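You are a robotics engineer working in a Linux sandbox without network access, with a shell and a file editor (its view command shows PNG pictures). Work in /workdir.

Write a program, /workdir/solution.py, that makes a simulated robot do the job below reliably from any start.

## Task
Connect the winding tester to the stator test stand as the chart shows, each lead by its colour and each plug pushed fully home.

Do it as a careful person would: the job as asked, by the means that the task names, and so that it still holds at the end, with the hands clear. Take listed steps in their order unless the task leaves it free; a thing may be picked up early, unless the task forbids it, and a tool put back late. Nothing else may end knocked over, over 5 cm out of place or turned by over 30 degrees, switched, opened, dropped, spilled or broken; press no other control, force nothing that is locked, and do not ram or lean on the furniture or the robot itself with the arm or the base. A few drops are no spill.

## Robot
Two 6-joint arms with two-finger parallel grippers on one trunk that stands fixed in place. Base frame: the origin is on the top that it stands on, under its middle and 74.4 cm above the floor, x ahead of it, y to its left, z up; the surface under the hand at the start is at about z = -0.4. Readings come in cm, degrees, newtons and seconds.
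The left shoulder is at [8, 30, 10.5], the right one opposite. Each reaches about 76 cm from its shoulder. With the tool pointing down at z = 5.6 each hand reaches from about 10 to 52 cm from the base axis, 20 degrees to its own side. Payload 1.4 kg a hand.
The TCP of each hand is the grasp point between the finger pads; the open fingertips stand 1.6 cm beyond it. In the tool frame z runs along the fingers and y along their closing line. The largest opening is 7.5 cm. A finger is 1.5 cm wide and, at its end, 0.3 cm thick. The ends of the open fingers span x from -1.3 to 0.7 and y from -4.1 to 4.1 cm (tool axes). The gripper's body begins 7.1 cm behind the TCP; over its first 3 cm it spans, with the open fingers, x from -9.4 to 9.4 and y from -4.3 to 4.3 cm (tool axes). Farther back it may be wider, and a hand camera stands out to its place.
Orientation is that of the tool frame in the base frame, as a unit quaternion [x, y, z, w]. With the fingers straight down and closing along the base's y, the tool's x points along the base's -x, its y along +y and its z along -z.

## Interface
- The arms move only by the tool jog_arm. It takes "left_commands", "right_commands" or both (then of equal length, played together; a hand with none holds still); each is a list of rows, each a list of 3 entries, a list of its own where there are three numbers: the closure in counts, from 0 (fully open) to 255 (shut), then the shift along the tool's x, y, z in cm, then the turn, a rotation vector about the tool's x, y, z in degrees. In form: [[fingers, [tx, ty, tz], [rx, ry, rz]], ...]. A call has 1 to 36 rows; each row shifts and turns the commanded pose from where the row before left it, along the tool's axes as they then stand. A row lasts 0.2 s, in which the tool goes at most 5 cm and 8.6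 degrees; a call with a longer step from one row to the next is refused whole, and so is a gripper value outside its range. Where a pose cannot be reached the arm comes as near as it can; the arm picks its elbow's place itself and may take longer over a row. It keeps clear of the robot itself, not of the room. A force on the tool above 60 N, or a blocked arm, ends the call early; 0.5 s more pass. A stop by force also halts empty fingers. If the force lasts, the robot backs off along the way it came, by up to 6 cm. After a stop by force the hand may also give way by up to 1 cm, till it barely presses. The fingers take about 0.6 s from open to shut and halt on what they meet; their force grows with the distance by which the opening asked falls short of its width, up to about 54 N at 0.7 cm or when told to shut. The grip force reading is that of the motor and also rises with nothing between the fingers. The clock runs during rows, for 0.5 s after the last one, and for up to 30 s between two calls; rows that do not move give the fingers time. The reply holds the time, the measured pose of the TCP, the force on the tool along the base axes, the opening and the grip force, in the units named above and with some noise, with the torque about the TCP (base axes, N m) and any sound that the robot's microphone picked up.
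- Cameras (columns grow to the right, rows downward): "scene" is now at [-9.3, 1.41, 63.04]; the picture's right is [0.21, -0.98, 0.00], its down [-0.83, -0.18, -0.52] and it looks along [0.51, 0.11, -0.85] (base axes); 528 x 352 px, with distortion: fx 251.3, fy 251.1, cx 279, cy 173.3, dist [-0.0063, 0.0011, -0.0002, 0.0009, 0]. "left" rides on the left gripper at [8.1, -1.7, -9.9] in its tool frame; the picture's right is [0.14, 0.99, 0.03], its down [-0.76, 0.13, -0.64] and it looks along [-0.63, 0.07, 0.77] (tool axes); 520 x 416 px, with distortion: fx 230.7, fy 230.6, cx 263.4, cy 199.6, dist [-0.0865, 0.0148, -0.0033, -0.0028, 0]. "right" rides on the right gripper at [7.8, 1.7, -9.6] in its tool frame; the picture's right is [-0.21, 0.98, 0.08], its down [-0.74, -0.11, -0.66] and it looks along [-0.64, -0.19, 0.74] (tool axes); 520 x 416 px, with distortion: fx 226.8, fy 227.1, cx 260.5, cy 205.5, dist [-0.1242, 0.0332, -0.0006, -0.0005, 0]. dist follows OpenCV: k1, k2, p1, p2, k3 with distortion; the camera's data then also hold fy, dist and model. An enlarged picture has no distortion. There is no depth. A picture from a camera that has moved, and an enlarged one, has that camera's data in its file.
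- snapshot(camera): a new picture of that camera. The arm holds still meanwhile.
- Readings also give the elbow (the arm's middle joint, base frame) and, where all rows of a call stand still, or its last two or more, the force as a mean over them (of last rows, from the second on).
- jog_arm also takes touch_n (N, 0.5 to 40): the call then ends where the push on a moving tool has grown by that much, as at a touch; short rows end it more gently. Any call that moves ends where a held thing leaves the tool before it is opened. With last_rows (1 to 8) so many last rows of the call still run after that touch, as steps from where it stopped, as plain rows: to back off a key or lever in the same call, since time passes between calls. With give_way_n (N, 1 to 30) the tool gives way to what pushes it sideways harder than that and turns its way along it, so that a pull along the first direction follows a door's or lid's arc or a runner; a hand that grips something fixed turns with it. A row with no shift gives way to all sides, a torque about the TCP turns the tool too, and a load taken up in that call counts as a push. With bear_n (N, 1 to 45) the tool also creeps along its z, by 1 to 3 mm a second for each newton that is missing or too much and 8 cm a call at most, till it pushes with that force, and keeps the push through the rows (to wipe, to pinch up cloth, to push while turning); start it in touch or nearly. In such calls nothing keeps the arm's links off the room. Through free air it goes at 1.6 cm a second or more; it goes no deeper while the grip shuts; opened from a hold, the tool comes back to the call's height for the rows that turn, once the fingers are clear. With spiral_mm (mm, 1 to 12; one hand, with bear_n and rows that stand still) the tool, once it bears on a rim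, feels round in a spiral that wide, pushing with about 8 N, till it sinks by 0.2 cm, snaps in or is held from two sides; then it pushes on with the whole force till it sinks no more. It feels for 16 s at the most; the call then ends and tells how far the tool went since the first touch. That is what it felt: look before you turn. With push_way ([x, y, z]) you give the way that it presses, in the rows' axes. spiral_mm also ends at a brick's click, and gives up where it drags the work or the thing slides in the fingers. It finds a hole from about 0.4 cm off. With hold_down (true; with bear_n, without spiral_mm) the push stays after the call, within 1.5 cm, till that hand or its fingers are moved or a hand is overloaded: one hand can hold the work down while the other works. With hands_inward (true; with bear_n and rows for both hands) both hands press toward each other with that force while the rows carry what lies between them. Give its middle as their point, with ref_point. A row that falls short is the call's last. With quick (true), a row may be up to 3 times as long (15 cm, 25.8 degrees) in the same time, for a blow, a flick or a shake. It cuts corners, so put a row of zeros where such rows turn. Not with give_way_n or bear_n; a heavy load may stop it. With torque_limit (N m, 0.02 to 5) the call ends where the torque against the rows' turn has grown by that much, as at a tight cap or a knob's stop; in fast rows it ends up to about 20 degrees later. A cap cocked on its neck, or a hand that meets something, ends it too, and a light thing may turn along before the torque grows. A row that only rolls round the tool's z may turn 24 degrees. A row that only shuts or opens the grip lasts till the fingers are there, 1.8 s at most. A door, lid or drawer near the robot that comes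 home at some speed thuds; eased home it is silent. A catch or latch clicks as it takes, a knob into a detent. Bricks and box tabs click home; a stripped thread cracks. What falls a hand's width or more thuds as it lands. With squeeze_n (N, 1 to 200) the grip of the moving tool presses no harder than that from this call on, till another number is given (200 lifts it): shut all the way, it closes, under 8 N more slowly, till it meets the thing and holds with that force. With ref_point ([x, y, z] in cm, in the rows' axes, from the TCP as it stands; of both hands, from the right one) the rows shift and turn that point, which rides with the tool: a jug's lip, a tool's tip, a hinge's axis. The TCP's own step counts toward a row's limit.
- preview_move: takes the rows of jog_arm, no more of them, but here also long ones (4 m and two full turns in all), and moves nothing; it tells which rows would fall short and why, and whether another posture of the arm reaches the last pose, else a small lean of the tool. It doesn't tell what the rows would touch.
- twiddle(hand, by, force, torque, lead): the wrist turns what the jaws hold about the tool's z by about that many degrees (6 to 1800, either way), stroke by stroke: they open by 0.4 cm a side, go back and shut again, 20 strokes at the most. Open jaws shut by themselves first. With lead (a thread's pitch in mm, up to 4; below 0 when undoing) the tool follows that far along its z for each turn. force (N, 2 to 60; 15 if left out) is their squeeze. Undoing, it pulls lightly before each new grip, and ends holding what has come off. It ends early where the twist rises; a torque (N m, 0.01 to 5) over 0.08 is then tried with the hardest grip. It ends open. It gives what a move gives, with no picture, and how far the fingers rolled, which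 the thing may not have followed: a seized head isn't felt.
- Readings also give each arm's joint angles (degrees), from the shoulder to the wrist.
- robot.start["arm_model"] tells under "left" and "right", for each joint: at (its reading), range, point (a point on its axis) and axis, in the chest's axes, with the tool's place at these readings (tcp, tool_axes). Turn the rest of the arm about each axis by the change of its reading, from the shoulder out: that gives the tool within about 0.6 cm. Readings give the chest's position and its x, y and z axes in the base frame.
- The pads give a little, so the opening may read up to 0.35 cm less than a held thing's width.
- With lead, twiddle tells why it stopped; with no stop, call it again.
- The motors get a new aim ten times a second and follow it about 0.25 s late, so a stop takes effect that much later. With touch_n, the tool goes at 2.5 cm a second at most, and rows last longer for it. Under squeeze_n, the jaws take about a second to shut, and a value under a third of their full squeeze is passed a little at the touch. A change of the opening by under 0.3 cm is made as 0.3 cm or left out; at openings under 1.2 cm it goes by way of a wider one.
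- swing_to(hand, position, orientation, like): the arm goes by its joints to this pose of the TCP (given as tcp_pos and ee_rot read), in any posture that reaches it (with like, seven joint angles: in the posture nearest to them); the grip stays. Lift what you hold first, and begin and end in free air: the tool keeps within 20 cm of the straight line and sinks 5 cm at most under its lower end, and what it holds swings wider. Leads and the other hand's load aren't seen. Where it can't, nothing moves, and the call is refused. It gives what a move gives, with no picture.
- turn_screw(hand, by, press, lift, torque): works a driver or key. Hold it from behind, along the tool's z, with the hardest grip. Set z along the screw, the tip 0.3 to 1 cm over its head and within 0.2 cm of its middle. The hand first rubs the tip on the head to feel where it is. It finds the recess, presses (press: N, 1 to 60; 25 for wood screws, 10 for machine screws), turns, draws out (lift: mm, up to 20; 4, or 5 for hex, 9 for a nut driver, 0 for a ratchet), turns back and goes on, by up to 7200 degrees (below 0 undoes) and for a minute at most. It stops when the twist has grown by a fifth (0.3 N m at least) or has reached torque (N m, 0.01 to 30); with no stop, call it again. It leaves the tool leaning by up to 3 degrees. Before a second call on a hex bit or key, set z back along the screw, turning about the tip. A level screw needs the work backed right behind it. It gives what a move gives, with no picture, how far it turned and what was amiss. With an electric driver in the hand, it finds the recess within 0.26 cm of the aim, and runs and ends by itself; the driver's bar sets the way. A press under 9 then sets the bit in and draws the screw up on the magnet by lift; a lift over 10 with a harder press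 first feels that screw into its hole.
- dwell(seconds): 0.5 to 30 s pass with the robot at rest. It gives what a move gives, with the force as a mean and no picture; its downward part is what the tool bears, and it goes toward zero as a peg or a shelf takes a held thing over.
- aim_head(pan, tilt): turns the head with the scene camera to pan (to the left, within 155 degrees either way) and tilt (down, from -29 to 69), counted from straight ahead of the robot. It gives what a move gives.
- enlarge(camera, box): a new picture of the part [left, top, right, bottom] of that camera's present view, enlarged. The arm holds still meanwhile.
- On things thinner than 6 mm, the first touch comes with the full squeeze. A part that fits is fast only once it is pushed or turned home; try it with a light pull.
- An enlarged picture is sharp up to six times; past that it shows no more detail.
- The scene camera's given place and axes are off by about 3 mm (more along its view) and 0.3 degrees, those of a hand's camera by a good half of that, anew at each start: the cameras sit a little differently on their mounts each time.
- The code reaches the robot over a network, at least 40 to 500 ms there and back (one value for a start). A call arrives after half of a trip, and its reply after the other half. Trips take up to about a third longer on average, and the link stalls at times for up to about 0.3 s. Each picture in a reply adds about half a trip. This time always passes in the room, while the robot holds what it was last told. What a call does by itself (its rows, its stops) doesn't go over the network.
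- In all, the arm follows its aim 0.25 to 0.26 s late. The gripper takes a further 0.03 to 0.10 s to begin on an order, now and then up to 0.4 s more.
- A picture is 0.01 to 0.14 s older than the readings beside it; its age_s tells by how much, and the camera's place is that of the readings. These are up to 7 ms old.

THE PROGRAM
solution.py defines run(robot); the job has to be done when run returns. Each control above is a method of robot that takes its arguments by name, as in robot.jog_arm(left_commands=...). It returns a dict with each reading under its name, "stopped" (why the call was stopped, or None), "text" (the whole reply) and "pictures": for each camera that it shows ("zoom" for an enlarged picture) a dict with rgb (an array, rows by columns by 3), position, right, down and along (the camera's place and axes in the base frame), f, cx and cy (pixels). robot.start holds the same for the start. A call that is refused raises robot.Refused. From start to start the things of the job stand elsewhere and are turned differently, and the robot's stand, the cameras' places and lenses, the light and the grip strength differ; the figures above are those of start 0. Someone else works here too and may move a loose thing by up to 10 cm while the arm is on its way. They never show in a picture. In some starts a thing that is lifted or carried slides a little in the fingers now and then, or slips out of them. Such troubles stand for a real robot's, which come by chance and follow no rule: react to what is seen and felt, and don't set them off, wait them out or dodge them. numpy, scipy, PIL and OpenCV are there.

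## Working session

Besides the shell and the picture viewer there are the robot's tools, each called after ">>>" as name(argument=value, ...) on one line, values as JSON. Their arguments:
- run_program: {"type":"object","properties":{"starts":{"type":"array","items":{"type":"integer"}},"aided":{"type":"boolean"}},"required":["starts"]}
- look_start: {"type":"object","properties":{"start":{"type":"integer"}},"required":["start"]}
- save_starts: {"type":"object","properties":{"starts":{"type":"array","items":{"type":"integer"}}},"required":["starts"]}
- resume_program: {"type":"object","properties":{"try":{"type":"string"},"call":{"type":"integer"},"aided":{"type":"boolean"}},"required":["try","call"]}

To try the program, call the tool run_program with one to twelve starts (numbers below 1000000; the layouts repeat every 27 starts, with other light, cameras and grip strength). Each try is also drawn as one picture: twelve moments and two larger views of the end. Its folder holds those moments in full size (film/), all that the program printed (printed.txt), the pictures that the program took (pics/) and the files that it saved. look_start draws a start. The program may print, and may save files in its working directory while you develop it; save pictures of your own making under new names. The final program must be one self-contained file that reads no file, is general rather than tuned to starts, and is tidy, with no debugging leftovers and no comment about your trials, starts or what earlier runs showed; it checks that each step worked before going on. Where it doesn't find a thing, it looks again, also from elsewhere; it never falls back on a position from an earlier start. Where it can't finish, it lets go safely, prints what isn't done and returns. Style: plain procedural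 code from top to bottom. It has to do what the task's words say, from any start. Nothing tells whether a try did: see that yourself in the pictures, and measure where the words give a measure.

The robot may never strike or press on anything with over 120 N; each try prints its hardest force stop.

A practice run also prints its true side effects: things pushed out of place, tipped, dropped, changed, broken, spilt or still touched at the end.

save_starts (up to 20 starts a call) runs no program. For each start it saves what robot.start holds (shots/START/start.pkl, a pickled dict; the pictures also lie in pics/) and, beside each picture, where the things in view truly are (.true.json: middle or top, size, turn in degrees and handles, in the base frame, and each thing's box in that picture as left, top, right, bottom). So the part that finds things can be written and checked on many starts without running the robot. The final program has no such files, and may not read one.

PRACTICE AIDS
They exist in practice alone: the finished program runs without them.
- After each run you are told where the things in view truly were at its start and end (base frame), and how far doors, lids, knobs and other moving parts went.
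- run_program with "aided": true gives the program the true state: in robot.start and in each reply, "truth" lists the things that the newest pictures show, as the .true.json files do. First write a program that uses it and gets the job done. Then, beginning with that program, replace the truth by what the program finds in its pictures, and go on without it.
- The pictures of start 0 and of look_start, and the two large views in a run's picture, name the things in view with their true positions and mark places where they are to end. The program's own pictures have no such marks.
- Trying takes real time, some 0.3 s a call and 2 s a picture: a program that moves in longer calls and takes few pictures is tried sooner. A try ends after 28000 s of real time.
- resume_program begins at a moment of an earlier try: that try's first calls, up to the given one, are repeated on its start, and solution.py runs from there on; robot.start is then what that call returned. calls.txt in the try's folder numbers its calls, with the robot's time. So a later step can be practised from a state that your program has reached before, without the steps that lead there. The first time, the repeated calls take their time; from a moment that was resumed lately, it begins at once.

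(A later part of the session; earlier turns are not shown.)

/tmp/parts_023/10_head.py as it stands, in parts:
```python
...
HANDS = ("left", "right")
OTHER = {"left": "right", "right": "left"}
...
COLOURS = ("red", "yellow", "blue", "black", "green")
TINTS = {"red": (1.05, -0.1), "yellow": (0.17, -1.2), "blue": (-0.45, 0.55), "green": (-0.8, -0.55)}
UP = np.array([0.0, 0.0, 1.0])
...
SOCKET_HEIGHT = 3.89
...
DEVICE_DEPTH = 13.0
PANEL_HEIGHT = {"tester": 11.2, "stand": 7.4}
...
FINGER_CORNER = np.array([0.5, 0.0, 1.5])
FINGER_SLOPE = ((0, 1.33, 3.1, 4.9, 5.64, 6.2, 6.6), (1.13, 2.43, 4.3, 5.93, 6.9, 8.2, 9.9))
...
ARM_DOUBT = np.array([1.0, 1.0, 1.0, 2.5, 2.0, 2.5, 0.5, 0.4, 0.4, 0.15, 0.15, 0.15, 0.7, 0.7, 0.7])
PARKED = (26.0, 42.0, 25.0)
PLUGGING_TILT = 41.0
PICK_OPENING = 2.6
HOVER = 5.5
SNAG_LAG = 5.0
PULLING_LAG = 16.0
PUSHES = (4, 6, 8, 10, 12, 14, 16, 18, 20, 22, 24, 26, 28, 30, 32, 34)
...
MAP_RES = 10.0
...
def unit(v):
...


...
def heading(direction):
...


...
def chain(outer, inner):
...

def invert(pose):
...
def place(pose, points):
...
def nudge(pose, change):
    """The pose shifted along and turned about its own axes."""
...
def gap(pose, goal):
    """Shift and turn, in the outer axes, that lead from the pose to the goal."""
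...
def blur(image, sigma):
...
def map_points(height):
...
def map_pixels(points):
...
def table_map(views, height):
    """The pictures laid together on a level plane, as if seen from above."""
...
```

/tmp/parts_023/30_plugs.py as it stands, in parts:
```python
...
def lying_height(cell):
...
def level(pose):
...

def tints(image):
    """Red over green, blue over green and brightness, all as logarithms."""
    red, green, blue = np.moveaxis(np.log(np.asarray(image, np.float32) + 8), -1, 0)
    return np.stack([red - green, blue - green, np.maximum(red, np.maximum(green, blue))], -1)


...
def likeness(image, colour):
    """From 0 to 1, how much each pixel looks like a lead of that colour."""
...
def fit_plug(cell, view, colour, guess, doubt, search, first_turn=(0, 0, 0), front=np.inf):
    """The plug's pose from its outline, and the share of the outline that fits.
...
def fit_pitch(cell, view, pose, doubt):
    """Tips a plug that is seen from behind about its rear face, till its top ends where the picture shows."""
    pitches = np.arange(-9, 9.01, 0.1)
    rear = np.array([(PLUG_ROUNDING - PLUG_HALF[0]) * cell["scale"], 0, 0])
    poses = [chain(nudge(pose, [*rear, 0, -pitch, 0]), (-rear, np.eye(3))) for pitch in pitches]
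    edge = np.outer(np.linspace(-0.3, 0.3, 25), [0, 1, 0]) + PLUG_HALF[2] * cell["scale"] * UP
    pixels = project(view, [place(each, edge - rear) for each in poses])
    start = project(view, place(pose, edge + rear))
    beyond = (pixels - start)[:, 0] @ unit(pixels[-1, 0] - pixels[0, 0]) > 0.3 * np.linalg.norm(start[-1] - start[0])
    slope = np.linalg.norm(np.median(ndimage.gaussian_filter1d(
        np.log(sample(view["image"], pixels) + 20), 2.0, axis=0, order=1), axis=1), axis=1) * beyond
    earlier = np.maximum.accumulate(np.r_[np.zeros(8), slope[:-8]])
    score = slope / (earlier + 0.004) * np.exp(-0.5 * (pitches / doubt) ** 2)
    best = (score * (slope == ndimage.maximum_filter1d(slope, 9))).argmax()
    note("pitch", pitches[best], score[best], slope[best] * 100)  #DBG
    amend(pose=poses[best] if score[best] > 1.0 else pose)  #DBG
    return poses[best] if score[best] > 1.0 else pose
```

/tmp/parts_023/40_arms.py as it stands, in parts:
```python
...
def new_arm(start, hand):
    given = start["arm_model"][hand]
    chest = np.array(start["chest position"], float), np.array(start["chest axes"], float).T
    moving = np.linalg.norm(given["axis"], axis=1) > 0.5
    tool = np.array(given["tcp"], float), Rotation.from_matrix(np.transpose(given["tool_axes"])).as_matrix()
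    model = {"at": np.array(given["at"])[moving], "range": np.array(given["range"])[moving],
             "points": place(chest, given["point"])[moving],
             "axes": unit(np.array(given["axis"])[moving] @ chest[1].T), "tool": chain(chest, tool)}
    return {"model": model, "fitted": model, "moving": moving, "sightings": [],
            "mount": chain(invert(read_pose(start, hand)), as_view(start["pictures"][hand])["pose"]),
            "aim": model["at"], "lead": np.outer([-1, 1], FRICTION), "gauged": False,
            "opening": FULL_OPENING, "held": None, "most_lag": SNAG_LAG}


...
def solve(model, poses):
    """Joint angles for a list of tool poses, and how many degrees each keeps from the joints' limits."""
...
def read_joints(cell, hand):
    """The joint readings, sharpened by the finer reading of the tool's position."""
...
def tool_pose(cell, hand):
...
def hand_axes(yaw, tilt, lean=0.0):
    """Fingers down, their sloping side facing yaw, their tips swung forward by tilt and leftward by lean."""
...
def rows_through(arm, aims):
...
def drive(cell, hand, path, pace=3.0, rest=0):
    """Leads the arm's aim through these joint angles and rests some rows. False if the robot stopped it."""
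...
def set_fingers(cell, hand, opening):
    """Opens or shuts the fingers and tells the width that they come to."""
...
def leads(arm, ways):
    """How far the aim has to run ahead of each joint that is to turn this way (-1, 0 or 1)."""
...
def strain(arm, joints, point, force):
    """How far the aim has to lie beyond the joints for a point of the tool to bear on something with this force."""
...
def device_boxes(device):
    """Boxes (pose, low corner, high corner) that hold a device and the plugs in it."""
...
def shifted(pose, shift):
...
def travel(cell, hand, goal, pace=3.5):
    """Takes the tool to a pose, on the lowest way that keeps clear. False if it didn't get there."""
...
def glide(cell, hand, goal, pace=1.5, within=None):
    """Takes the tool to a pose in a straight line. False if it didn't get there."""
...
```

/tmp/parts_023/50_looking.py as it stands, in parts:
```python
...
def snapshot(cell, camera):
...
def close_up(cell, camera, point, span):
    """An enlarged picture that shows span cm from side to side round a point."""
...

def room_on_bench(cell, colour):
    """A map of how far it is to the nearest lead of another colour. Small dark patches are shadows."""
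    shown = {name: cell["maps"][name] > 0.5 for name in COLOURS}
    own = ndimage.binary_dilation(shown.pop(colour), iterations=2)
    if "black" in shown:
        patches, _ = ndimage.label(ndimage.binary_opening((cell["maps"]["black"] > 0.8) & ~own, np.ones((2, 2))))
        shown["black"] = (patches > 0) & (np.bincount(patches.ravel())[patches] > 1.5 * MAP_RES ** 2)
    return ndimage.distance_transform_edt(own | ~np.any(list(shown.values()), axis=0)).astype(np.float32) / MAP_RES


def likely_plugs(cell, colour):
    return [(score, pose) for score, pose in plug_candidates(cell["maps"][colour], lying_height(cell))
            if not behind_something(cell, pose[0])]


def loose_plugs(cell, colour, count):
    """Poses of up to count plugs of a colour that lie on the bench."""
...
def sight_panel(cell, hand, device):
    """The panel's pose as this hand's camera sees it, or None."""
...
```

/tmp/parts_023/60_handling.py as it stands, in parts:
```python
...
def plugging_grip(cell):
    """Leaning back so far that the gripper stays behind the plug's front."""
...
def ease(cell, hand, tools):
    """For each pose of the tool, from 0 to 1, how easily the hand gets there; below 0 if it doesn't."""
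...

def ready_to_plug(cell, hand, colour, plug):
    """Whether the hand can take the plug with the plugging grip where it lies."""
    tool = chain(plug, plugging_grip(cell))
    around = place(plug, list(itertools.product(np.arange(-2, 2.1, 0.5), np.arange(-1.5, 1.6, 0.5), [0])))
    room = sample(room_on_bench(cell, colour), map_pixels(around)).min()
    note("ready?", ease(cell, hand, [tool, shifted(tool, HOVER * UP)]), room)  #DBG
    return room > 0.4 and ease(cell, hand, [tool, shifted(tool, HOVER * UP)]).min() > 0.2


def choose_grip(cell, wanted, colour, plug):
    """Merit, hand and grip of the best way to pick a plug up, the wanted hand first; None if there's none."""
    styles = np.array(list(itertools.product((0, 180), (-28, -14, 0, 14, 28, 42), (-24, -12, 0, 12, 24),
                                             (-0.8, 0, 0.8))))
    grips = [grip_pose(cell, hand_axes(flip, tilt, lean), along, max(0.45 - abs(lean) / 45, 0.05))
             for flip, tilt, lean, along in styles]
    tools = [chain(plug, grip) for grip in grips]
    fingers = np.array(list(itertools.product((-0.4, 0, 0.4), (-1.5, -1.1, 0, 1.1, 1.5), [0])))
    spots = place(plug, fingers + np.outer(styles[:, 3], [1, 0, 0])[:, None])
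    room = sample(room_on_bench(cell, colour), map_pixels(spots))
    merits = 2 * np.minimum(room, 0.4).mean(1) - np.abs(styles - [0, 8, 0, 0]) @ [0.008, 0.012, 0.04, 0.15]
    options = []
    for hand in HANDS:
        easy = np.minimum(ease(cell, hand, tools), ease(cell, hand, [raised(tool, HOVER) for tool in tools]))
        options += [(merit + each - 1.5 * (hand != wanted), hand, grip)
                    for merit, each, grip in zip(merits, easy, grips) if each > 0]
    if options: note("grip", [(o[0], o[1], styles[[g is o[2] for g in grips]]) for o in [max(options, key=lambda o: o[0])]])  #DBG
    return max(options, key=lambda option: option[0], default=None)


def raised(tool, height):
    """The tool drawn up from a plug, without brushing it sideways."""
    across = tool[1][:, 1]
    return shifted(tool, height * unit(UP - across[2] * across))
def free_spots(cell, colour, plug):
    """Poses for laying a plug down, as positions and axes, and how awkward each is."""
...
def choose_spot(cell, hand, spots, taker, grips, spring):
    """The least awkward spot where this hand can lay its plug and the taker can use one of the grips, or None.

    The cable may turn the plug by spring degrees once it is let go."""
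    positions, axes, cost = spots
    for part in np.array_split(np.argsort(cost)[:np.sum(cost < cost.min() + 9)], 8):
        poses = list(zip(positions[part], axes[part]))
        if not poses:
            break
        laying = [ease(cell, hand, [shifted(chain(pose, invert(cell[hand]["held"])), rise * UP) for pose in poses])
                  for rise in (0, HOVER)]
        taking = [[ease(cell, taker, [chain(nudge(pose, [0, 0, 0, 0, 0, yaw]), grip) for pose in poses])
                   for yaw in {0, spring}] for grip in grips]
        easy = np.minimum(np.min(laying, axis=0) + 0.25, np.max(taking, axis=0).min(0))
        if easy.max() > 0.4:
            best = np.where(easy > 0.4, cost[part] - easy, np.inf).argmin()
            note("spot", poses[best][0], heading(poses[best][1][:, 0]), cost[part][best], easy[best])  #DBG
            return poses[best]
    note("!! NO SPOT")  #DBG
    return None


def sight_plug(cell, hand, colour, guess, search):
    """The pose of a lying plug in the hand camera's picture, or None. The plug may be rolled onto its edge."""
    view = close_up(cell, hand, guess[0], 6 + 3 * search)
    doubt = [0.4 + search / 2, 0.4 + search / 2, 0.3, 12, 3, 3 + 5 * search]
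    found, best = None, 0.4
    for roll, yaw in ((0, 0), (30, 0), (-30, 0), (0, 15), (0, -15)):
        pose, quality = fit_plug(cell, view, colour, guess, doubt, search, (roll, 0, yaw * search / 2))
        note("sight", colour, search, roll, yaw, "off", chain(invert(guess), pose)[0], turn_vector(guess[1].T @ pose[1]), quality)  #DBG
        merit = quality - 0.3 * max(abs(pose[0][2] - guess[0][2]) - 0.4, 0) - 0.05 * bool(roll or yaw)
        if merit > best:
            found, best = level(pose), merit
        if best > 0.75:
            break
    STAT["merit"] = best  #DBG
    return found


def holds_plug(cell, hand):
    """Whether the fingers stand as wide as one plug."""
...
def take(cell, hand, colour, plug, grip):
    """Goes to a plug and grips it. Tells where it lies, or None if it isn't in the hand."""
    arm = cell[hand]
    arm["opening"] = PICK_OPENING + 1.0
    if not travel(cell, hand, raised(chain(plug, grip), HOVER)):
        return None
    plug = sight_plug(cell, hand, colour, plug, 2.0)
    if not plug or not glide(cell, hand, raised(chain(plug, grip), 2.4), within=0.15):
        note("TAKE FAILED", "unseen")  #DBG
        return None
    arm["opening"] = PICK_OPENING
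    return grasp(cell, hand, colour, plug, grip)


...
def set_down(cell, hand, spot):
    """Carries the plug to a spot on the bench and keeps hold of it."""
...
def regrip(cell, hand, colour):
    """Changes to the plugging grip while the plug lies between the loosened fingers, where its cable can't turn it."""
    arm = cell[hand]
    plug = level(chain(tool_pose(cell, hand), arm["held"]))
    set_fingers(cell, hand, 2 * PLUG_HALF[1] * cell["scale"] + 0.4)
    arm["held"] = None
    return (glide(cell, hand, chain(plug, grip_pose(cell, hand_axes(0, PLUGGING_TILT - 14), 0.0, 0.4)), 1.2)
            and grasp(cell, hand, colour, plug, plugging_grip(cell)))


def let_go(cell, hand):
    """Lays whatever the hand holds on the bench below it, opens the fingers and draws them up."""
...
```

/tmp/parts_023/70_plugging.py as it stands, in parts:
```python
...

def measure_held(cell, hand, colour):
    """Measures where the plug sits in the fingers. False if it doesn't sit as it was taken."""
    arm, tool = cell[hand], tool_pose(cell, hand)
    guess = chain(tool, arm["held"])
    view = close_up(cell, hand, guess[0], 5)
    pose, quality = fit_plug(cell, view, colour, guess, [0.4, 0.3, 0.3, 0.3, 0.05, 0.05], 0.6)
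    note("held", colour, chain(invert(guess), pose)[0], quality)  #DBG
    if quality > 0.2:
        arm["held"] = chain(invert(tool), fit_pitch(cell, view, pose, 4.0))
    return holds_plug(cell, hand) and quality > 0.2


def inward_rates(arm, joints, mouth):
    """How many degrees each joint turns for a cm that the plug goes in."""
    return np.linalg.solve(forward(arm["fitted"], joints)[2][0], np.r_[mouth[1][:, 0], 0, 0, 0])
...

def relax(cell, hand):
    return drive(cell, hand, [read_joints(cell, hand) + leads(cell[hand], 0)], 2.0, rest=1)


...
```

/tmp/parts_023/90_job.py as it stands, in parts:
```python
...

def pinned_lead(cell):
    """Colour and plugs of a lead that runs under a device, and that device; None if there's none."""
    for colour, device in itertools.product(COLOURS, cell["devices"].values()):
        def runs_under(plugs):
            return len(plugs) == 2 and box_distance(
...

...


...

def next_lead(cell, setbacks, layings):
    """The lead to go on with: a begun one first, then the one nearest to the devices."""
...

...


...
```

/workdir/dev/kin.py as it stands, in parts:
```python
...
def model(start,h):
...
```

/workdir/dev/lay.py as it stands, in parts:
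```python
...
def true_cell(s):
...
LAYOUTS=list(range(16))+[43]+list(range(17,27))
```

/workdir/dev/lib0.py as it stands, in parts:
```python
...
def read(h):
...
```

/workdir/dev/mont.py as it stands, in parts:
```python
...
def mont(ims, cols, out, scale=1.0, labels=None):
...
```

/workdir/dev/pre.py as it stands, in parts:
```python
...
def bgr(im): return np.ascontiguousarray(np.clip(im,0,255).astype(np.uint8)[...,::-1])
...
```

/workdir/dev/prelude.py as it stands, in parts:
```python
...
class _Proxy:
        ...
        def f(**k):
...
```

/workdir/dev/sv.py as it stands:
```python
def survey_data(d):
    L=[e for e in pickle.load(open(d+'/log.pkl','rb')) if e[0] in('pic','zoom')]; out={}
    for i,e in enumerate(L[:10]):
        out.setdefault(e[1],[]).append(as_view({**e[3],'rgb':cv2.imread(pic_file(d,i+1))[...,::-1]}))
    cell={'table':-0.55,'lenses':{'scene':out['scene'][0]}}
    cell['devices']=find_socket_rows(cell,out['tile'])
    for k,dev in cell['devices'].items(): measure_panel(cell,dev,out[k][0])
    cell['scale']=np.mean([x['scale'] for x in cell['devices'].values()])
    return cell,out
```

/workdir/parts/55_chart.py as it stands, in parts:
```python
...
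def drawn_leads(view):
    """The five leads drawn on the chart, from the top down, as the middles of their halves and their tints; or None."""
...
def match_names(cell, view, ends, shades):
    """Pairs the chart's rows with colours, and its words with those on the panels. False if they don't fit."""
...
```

View /workdir/view/m2.png

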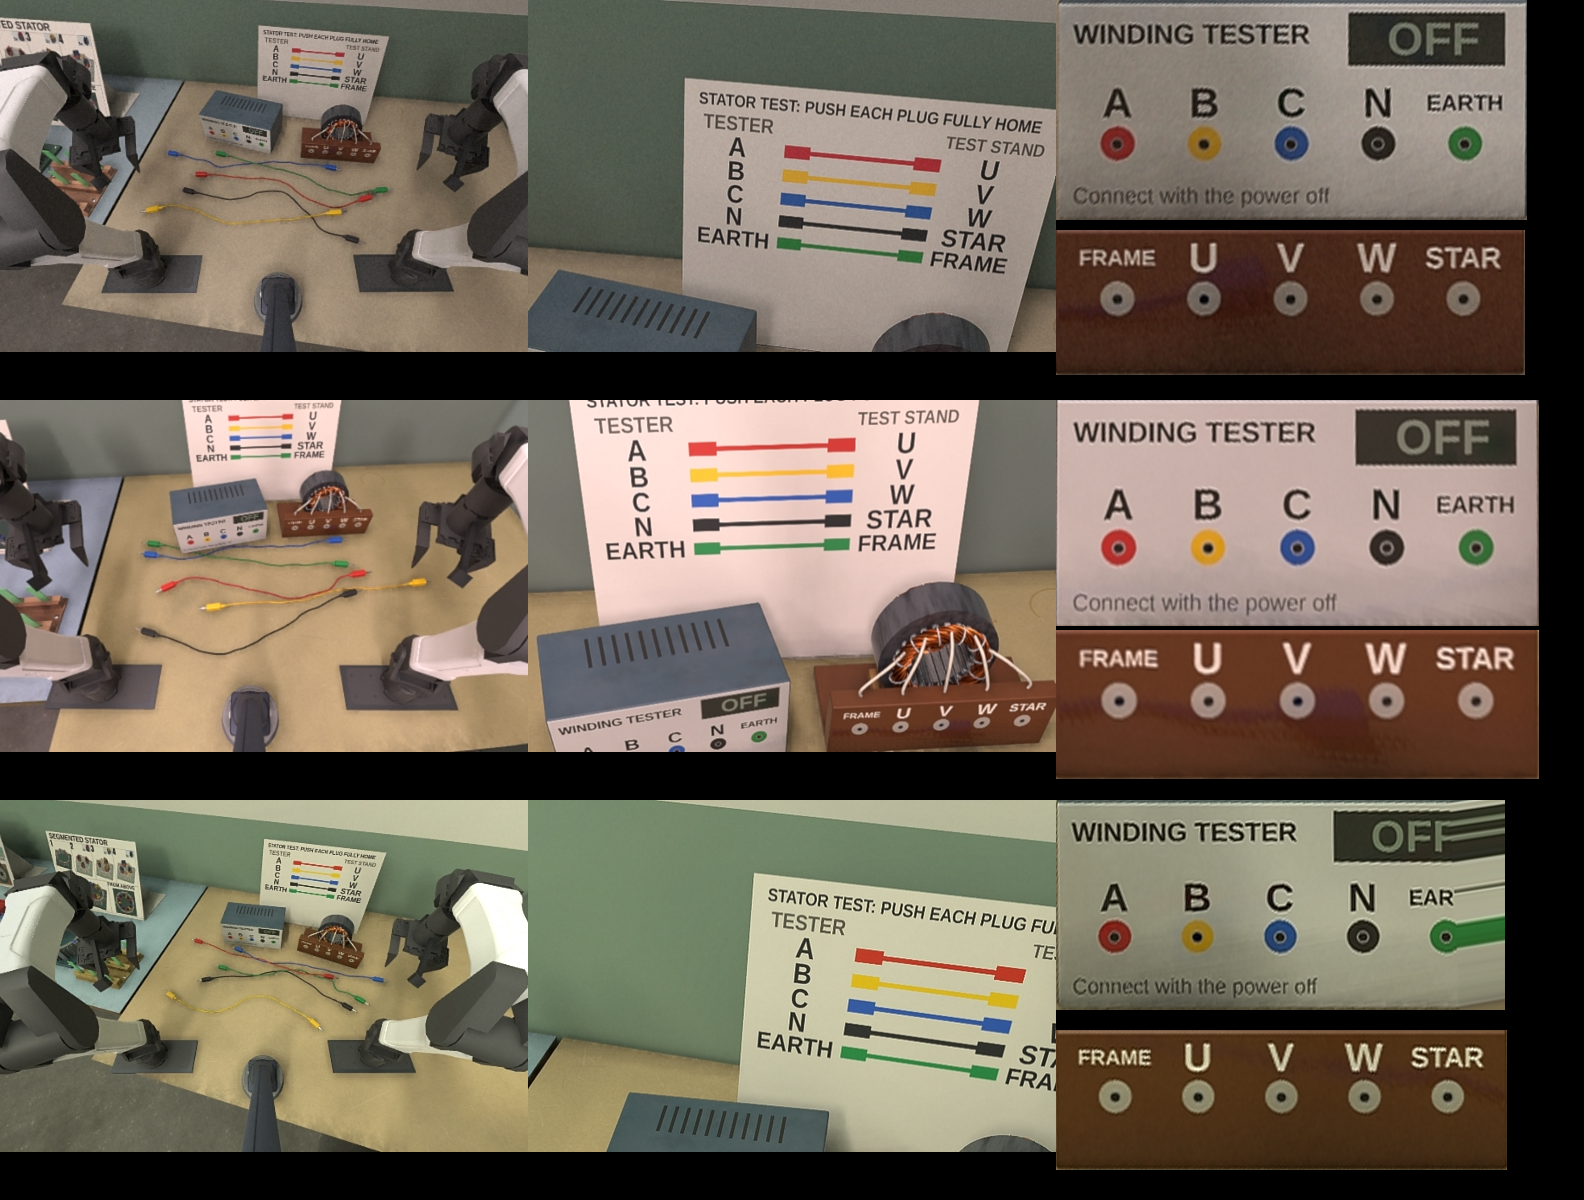

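```bash
cd /workdir && cat > parts/80_freeing.py <<'E'
# ---------------------------------------------------------------- leads that are caught

def silhouette(cell, device):
    """The part of the map that a device covers, as the head camera sees it."""
    eye = cell["lenses"]["scene"]["pose"][0]
    covered = np.zeros(cell["maps"]["black"].shape, np.uint8)
    for pose, low, high in device_boxes(device):
        rays = place(pose, list(itertools.product(*zip(low, high)))) - eye
        corners = map_pixels(eye + rays * (lying_height(cell) - eye[2]) / rays[:, 2:])
        cv2.fillConvexPoly(covered, cv2.convexHull(corners.round().astype(np.int32)), 1)
    return covered > 0


def pinned_lead(cell):
    """The colour of a lead that runs in under a device and comes out elsewhere, and that device; or None."""
    for device in cell["devices"].values():
        away = ndimage.distance_transform_edt(~silhouette(cell, device)) / MAP_RES
        for colour in sorted(COLOURS, key="black".__eq__):
            shown = lead_patches(cell, colour) & (away > 0.3)
            pieces, _ = ndimage.label(ndimage.binary_dilation(shown, iterations=6))
            ends = [piece for piece in np.unique(pieces[shown & (away < 0.8)]) if away[pieces == piece].max() > 3]
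            note("ends", device["kind"], colour, len(ends))  #DBG
            if len(ends) > 1:
                return colour, device
    return None


E
python3 - <<'E'
import re
p='/workdir/parts/50_looking.py'; s=open(p).read()
old=s[s.index('def room_on_bench'):s.index('def likely_plugs')]
new='''def lead_patches(cell, colour):
    """Where a lead shows on the map. Small dark patches, and those that hug another lead, are shadows."""
    if colour != "black":
        return cell["maps"][colour] > 0.5
    beside = ndimage.binary_dilation(np.any([lead_patches(cell, name) for name in TINTS], axis=0), iterations=2)
    patches, _ = ndimage.label(ndimage.binary_opening((cell["maps"]["black"] > 0.8) & ~beside, np.ones((2, 2))))
    return (patches > 0) & (np.bincount(patches.ravel())[patches] > 1.5 * MAP_RES ** 2)


def room_on_bench(cell, colour):
    """A map of how far it is to the nearest lead of another colour."""
    own = ndimage.binary_dilation(lead_patches(cell, colour), iterations=2)
    others = np.any([lead_patches(cell, name) for name in COLOURS if name != colour], axis=0)
    return ndimage.distance_transform_edt(own | ~others).astype(np.float32) / MAP_RES


'''
open(p,'w').write(s.replace(old,new))
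p='/workdir/parts/90_job.py'; s=open(p).read()
old=s[s.index('def pinned_lead'):s.index('def next_lead')]
open('/tmp/old_pull.py','w').write(old); open(p,'w').write(s.replace(old,''))
E
python3 - <<'E'
exec(open('/workdir/dev/pre.py').read()); exec(open('/workdir/dev/sv.py').read())
LOG=[]
def note(*a): LOG.append(a)
for s in (0,1,3,4,5,7,9,10,11,14,22,23):
    cell,V=survey_data(f'runs/005_start{s}'); LOG.clear()
    L=drawn_leads(V['chart'][0]); ok=L and all('print' in d for d in cell['devices'].values()) and match_names(cell,V['chart'][0],*L)
    im,seen=table_map(V['tile'],lying_height(cell)); cell['maps']={c:likeness(blur(im,1.),c)*seen for c in COLOURS}
    p=pinned_lead(cell)
    print(s,bool(L),ok,[(a[3],a[4].min().round(2)) for a in LOG if a[0]=='chart'],p and (p[0],p[1]['kind']),[a[1:] for a in LOG if a[0]=='ends' and a[3]])
for d,n in (('023_start3',85),('023_start3',46),('023_start1',46),('023_start6',46),('023_start11',46)):
    cell=pickle.load(open(sorted(glob.glob(f'runs/{d}/cell_*'),key=lambda f:int(f.split('_')[-1][:-4]))[0],'rb')); LOG.clear()
    im=cv2.imread(f'runs/{d}/map_{n:04d}.jpg')[...,::-1].astype(np.float32); cell['maps']={c:likeness(blur(im,1),c) for c in COLOURS}
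    p=pinned_lead(cell); print(d,n,p and (p[0],p[1]['kind']),[a[1:] for a in LOG if a[0]=='ends' and a[3]])
E
```

```text
0 True True [(array([0, 1, 2, 3, 4]), np.float32(0.96)), (array([1, 2, 3, 4, 0]), np.float32(0.85))] None []
1 True True [(array([1, 2, 3, 4, 0]), np.float32(0.91)), (array([0, 1, 2, 3, 4]), np.float32(0.97))] ('green', 'tester') [('stand', 'green', 1), ('tester', 'green', 2)]
3 True False [] ('blue', 'stand') [('stand', 'blue', 2)]
4 True True [(array([1, 2, 3, 4, 0]), np.float32(0.89)), (array([0, 1, 2, 3, 4]), np.float32(0.9))] None [('tester', 'blue', 1), ('tester', 'green', 1)]
5 True False [(array([4, 1, 2, 0, 3]), np.float32(-0.04))] None [('tester', 'black', 1)]
7 True False [(array([0, 1, 2, 3, 4]), np.float32(0.92)), (array([1, 2, 3, 4, 0]), np.float32(0.08))] None []
9 True True [(array([1, 2, 3, 4, 0]), np.float32(0.94)), (array([0, 1, 2, 3, 4]), np.float32(0.95))] None [('stand', 'blue', 1), ('tester', 'blue', 1)]
10 True True [(array([0, 1, 2, 3, 4]), np.float32(0.9)), (array([1, 2, 3, 4, 0]), np.float32(0.94))] None [('tester', 'black', 1)]
11 True True [(array([0, 1, 2, 3, 4]), np.float32(0.94)), (array([1, 2, 3, 4, 0]), np.float32(0.88))] None [('tester', 'black', 1)]
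14 True False [] None [('stand', 'black', 1)]
22 True False [(array([0, 1, 2, 3, 4]), np.float32(0.11))] None [('tester', 'black', 1)]
23 True True [(array([1, 2, 3, 4, 0]), np.float32(0.89)), (array([0, 1, 2, 3, 4]), np.float32(0.91))] None []
023_start3 85 ('blue', 'stand') [('stand', 'blue', 2)]
023_start3 46 ('blue', 'stand') [('stand', 'blue', 2)]
023_start1 46 None [('stand', 'green', 1), ('tester', 'red', 1), ('tester', 'black', 1)]
023_start6 46 None []
023_start11 46 None [('tester', 'black', 1)]
```

```bash
cd /workdir && python3 - <<'E'
exec(open('/workdir/dev/pre.py').read()); exec(open('/workdir/dev/sv.py').read()); exec(open('/workdir/dev/lay.py').read()); VERB[0]=False
ims=[]
for s,col in ((4,'green'),(11,'black')):
    cell,V=survey_data(f'runs/005_start{s}')
    im,seen=table_map(V['tile'],lying_height(cell)); cell['maps']={c:likeness(blur(im,1.),c)*seen for c in COLOURS}
    a=bgr(im); b=a.copy(); b[silhouette(cell,cell['devices']['tester'])]//=2; b[lead_patches(cell,col)]=(255,0,255)
    ims+=[a[120:330,170:620],b[120:330,170:620]]
mont(ims,2,'view/m2.png',1.6,None)
print([(s,[round(d['tilt'],1) for d in true_cell(s)[0]['devices'].values()]) for s in LAYOUTS+[28,30,31] if any(d['tilt'] for d in true_cell(s)[0]['devices'].values())])
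E
```

```text
[(1, [3]), (3, [2]), (28, [3]), (30, [2])]
```

View /workdir/view/m2.png

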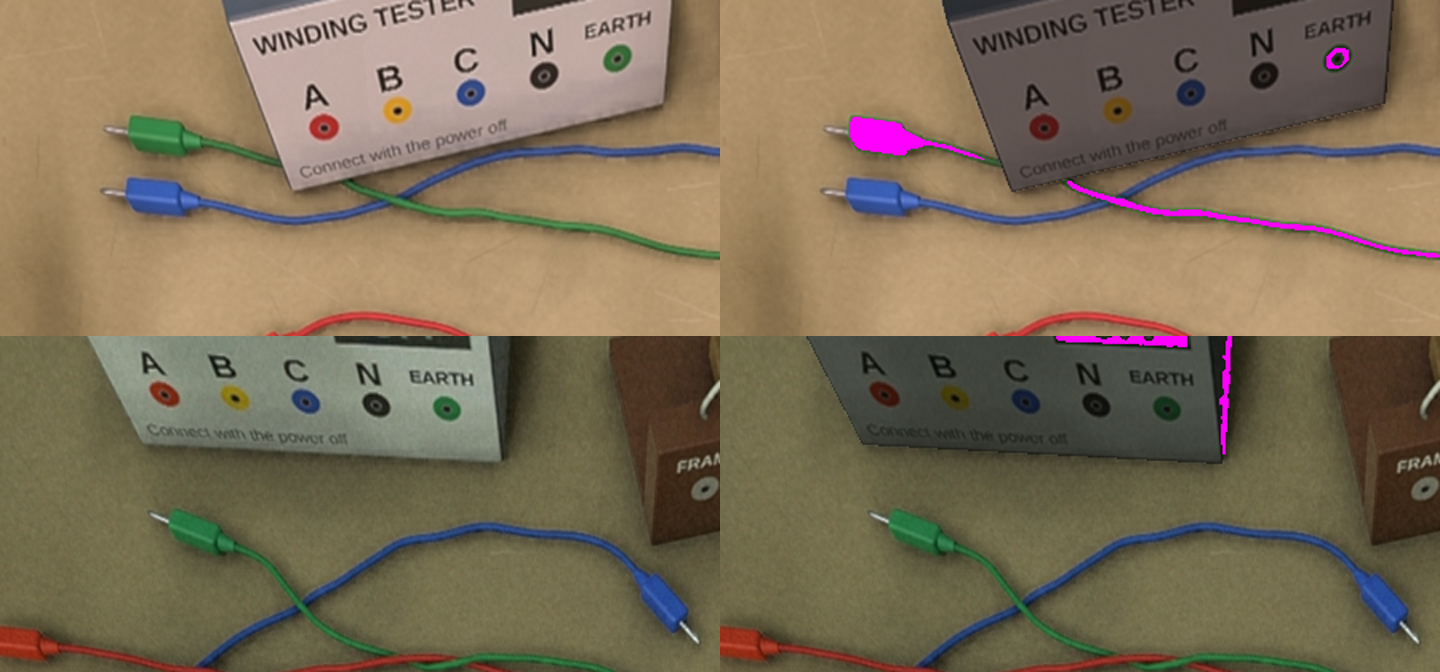

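```bash
cd /workdir && cat > /tmp/ed.py <<'E'
def sub(path,old,new,count=1):
    p='/workdir/parts/'+path; s=open(p).read()
    assert s.count(old)>=1,(path,old)
    assert count!=1 or s.count(old)==1,(path,old,s.count(old))
    open(p,'w').write(s.replace(old,new))
def func(path,name,new):
    import re
    p='/workdir/parts/'+path; s=open(p).read()
    i=s.index(f'def {name}('); m=re.search(r'\n\n\n(?=def |# ---|$)',s[i:]); j=i+m.end()
    open(p,'w').write(s[:i]+(new.strip('\n')+'\n\n\n' if new else '')+s[j:])
E
cp /tmp/ed.py dev/ed.py; python3 - <<'E'
exec(open('/workdir/dev/ed.py').read())
func('80_freeing.py','pinned_lead','''
def pinned_lead(cell):
    """The colour of a lead that runs in under a device and comes out elsewhere, and that device; or None."""
    devices = list(cell["devices"].values())
    distances = [ndimage.distance_transform_edt(~silhouette(cell, device)) / MAP_RES for device in devices]
    for colour, (device, away) in itertools.product(sorted(COLOURS, key="black".__eq__), zip(devices, distances)):
        before = place(invert(device["pose"]), map_points(0))[..., 0] < 0.9 * DEVICE_DEPTH
        shown = lead_patches(cell, colour) & before & (np.min(distances, axis=0) > 0.3)
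        pieces, _ = ndimage.label(ndimage.binary_dilation(shown, iterations=6))
        ends = [piece for piece in np.unique(pieces[shown & (away < 1.5)]) if away[pieces == piece].max() > 3.5]
        holding = {pieces[tuple(map_pixels(pose[0])[::-1].astype(int))] for _, pose in likely_plugs(cell, colour)[:2]}
        if len(ends) > 1 and len(holding) > 1:
            return colour, device
    return None


def tip_back(cell, hand, device):
    """Leans shut fingers on the top of a device's panel till it gives, which takes the weight off its front."""
    arm, ahead = cell[hand], device["pose"][1][:, 0]
    height = PANEL_HEIGHT[device["kind"]] - 1.3
    point = place(device["pose"], (height - SOCKET_HEIGHT) * device["scale"] * UP)
    nose = FINGER_CORNER - [FINGER_SLOPE[1][0], 0, 0]
    outward = heading(point - arm["model"]["points"][0])
    axes = hand_axes(heading(ahead) + np.clip(outward - heading(ahead), -20, 20), 52)
    tool = point - axes @ nose, axes
    arm["opening"] = 0.0
    if not (travel(cell, hand, shifted(tool, 1.5 * UP - 3 * ahead))
            and glide(cell, hand, shifted(tool, -ahead), 1.0, within=0.15)):
        return False
    force, given = 2.0, 0.0
    for _ in range(14):
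        joints = solve(arm["fitted"], [shifted(tool, (given + 0.2) * ahead)])[0][0]
        load = strain(arm, joints, nose, force * ahead) + leads(arm, np.sign(inward_rates(arm, joints, device["pose"])))
        if not drive(cell, hand, [joints + load], 0.5, rest=1):
            return False
        before, given = given, (place(tool_pose(cell, hand), nose) - point) @ ahead
        p = sight_panel(cell, hand, device); note("TIP", force, place(tool_pose(cell, hand), nose) - point, p and gap(device["pose"], p))  #DBG
        if given > 0.21 * height:
            break
        force = min(force + 2 * (given - before < 0.35), 22)
    return True


def pull_free(cell, colour, device):
    """Draws a lead out from under the front of a device, while the other hand tips the device back."""
    plugs = sorted(loose_plugs(cell, colour, 2), key=lambda plug: -place(invert(device["pose"]), plug[0])[0])
    for plug, far_plug in zip(plugs, plugs[::-1]):
        local = place(invert(device["pose"]), plug[0])
        option = choose_grip(cell, HANDS[int(local[1] < 0)], colour, plug)
        if not option:
            continue
        _, hand, grip = option
        note("== FREE", colour, hand)  #DBG
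        if take(cell, hand, colour, plug, grip):
            positions, axes, cost = free_spots(cell, colour, plug)
            short = np.linalg.norm(plug[0] - far_plug[0]) + 3 - np.linalg.norm(positions - far_plug[0], axis=1)
            behind = place(invert(device["pose"]), positions)[:, 0] + 13
            spots = positions, axes, cost + 0.5 * np.maximum(short, 0) + np.maximum(behind, 0)
            spot = choose_spot(cell, hand, spots, hand, [grip], 0)
            if spot and tip_back(cell, OTHER[hand], device):
                cell[hand]["most_lag"] = PULLING_LAG
                out = device["pose"][1] @ [min(-5 - local[0], 0), np.sign(local[1]), 1.5]
                if glide(cell, hand, shifted(tool_pose(cell, hand), out)):
                    set_down(cell, hand, spot)
                cell[hand]["most_lag"] = SNAG_LAG
                relax(cell, hand)
                snapshot(cell, "scene")  #DBG
            let_go(cell, hand)
            relax(cell, OTHER[hand], 0.4)
            glide(cell, OTHER[hand], shifted(tool_pose(cell, OTHER[hand]), -5 * device["pose"][1][:, 0]), 0.5)
        let_go(cell, hand)
        return
''')
sub('70_plugging.py','''def relax(cell, hand):
    return drive(cell, hand, [read_joints(cell, hand) + leads(cell[hand], 0)], 2.0, rest=1)''','''def relax(cell, hand, pace=2.0):
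    return drive(cell, hand, [read_joints(cell, hand) + leads(cell[hand], 0)], pace, rest=1)''')
sub('10_head.py','PULLING_LAG = 16.0','PULLING_LAG = 10.0')
sub('10_head.py','PARKED =','STRAIGHT_ELBOW = 24.0\nPARKED =')
sub('40_arms.py','''"tool": chain(chest, tool)}
''','''"tool": chain(chest, tool)}
    model["range"][2, 0] = STRAIGHT_ELBOW
''')
sub('40_arms.py','''"held": None, "most_lag": SNAG_LAG}''','''"held": None, "most_lag": SNAG_LAG, "tried": []}''')
# grips: memory of tries, preview
sub('60_handling.py','''def ready_to_plug(''','''def times_tried(cell, hand, tools):
    """For each pose of the tool, how often the hand has gone there for a plug since the last one went home."""
    return np.array([sum(np.linalg.norm(tool[0] - tried[0]) < 3 and np.trace(tool[1].T @ tried[1]) > 2.88
                         for tried in cell[hand]["tried"]) for tool in tools])


def meets_body(cell, hand, tool):
    """Whether the robot would stop the hand short of this pose, to keep it off its own body."""
    arm = cell[hand]
    rows = rows_through(arm, solve(arm["fitted"], [raised(tool, HOVER), shifted(tool, [-0.5, 0, -0.3])])[0])
    text = cell["robot"].preview_move(**{f"{hand}_commands": rows})["text"]
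    if "every" not in text: note("preview", text)  #DBG
    return bool(re.search(r"row 2: [^;)]*body", text))


def ready_to_plug(''')
sub('60_handling.py','''    return room > 0.4 and ease(cell, hand, [tool, shifted(tool, HOVER * UP)]).min() > 0.2''','''    return (room > 0.4 and ease(cell, hand, [tool, shifted(tool, HOVER * UP)]).min() > 0.2
            and not times_tried(cell, hand, [tool])[0] and not meets_body(cell, hand, tool))''')
sub('60_handling.py','''        options += [(merit + each - 1.5 * (hand != wanted), hand, grip)
                    for merit, each, grip in zip(merits, easy, grips) if each > 0]
    if options: note("grip", [(o[0], o[1], styles[[g is o[2] for g in grips]]) for o in [max(options, key=lambda o: o[0])]])  #DBG
    return max(options, key=lambda option: option[0], default=None)''','''        options += [(merit + each - 1.5 * (hand != wanted), hand, grip)
                    for merit, each, grip in zip(merits - times_tried(cell, hand, tools), easy, grips) if each > 0]
    while options:
        merit, hand, grip = max(options, key=lambda option: option[0])
        note("grip", merit, hand, styles[[g is grip for g in grips]])  #DBG
        if not meets_body(cell, hand, chain(plug, grip)):
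            return merit, hand, grip
        options = [option for option in options if option[1] != hand or np.trace(option[2][1].T @ grip[1]) < 2.95]
    return None''')
sub('60_handling.py','''        easy = np.minimum(np.min(laying, axis=0) + 0.25, np.max(taking, axis=0).min(0))
''','''        easy = (np.minimum(np.min(laying, axis=0) + 0.25, np.max(taking, axis=0).min(0))
                - times_tried(cell, taker, [chain(pose, grips[0]) for pose in poses]))
''')
sub('60_handling.py','''            found, best = level(pose), merit''','''            found, best = upright(pose), merit''')
sub('30_plugs.py','''def tints(image):''','''def upright(pose):
    """Like level, but a plug that clearly slopes keeps its slope."""
    slope = -np.degrees(np.arcsin(pose[1][2, 0]))
    return nudge(level(pose), [0, 0, 0, 0, slope * (abs(slope) > 5), 0])


def tints(image):''')
func('60_handling.py','grasp','''
def grasp(cell, hand, colour, guess, grip):
    """From close by, brings the fingers round a plug and shuts them. Tells where it lies, or None if they missed it."""
    arm = cell[hand]
    plug = sight_plug(cell, hand, colour, guess, 0.8) or guess
    tools = [chain(plug, grip), chain((plug[0], guess[1]), grip)]
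    if not glide(cell, hand, tools[int(solve(arm["fitted"], tools)[1][0] < 3)], 0.7, within=0.12):
        return None
    plug = sight_plug(cell, hand, colour, plug, 0.5) or plug
    note("rel", chain(invert(plug), tool_pose(cell, hand))[0] - grip[0], cell["reply"][hand + "_contact_force"])  #DBG
    position, axes = chain(invert(tool_pose(cell, hand)), plug)
    set_fingers(cell, hand, 0.0)
    if not holds_plug(cell, hand):
        note("TAKE FAILED", cell["reply"][hand + "_width"])  #DBG
        snapshot(cell, hand)  #DBG
        return None
    ahead, left = unit(axes[:, 0] * [1, 0, 1]), np.array([0, np.sign(axes[1, 1]), 0])
    arm["held"] = position * [1, 0, 1], np.array([ahead, left, np.cross(ahead, left)]).T
    return plug
''')
sub('60_handling.py','''    arm["opening"] = PICK_OPENING + 1.0
''','''    arm["tried"].append(chain(plug, grip))
    arm["opening"] = PICK_OPENING + 1.0
''')
sub('60_handling.py','''    arm["held"] = None
    return (glide(''','''    arm["held"] = None
    arm["tried"].append(chain(plug, plugging_grip(cell)))
    return (glide(''')
func('70_plugging.py','measure_held','''
def measure_held(cell, hand, colour):
    """Measures where the plug sits in the fingers. False if it doesn't sit as it was taken."""
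    arm, tool = cell[hand], tool_pose(cell, hand)
    guess = chain(tool, arm["held"])
    view = close_up(cell, hand, guess[0], 5)
    pose, quality = fit_plug(cell, view, colour, guess, [0.4, 0.3, 0.3, 0.3, 0.05, 0.05], 0.6)
    note("held", colour, chain(invert(guess), pose)[0], quality, chain(invert(pose), tool)[0] - plugging_grip(cell)[0])  #DBG
    if quality < 0.2 or not holds_plug(cell, hand):
        return False
    pitched = fit_pitch(cell, view, pose, 4.0)
    arm["held"] = chain(invert(tool), pitched or pose)
    return bool(pitched or colour == "black") and abs(invert(arm["held"])[0][0] - plugging_grip(cell)[0][0]) < 0.8
''')
sub('30_plugs.py','''    return poses[best] if score[best] > 1.0 else pose''','''    return poses[best] if score[best] > 1.0 else None''')
sub('30_plugs.py','''till its top ends where the picture shows."""''','''till its top ends where the picture shows; or None."""''')
E
grep -E "held|rel" runs/023_start6/log.txt | sed -n 5,9p | cut -c1-120; grep -E "held|rel" runs/023_start3/log.txt | sed -n 4,7p | cut -c1-120; grep -B12 -E "held .* \[-1.02" runs/022*/log.txt | grep -E "sight|rel|held" | cut -c1-150 | tail -4; python3 dev/fits.py 6 260 '023_start6:200-221' '023_start3:192-204' "k['search']!=2" "k['call']!=globals().get('_l') and not globals().update(_l=k['call'])"
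```

```text
[148 184s] held blue [-0.06 -0.04 -0.04] 0.86
[207 280s] rel [-1.3  0.1  0.2] [3.3, 1.1, 1.0]
[221 294s] held red [-1.14 -0.03  0.26] 0.78
[292 410s] rel [ 0.46 -0.11  0.15] [1.8, 0.1, 0.6]
[299 417s] held red [0.06 0.04 0.05] 0.71
[176 221s] rel [-0.1  -0.05  0.05] [-0.2, -1.2, 2.2]
[194 246s] rel [-0.92  0.2  -0.71] [0.7, -0.6, 1.1]
[204 256s] held blue [ 1.11 -0.26 -0.03] 0.66
[292 414s] rel [-0.02  0.02  0.8 ] [-0.6, 1.0, 2.1]
runs/022_start6/log.txt-[57 72s] sight red 0.50 0 15 off [ 1.01 -0.1  -0.29] [-0.09  0.76  3.19] 0.64
runs/022_start6/log.txt-[57 72s] sight red 0.50 0 -15 off [ 1.02 -0.1  -0.29] [-0.1   0.77  3.28] 0.62
runs/022_start6/log.txt-[57 72s] rel [-1.14  0.02  0.18] [-3.4, -0.4, -0.5]
runs/022_start6/log.txt:[61 80s] held red [-1.02 -0.03  0.27] 0.80
```

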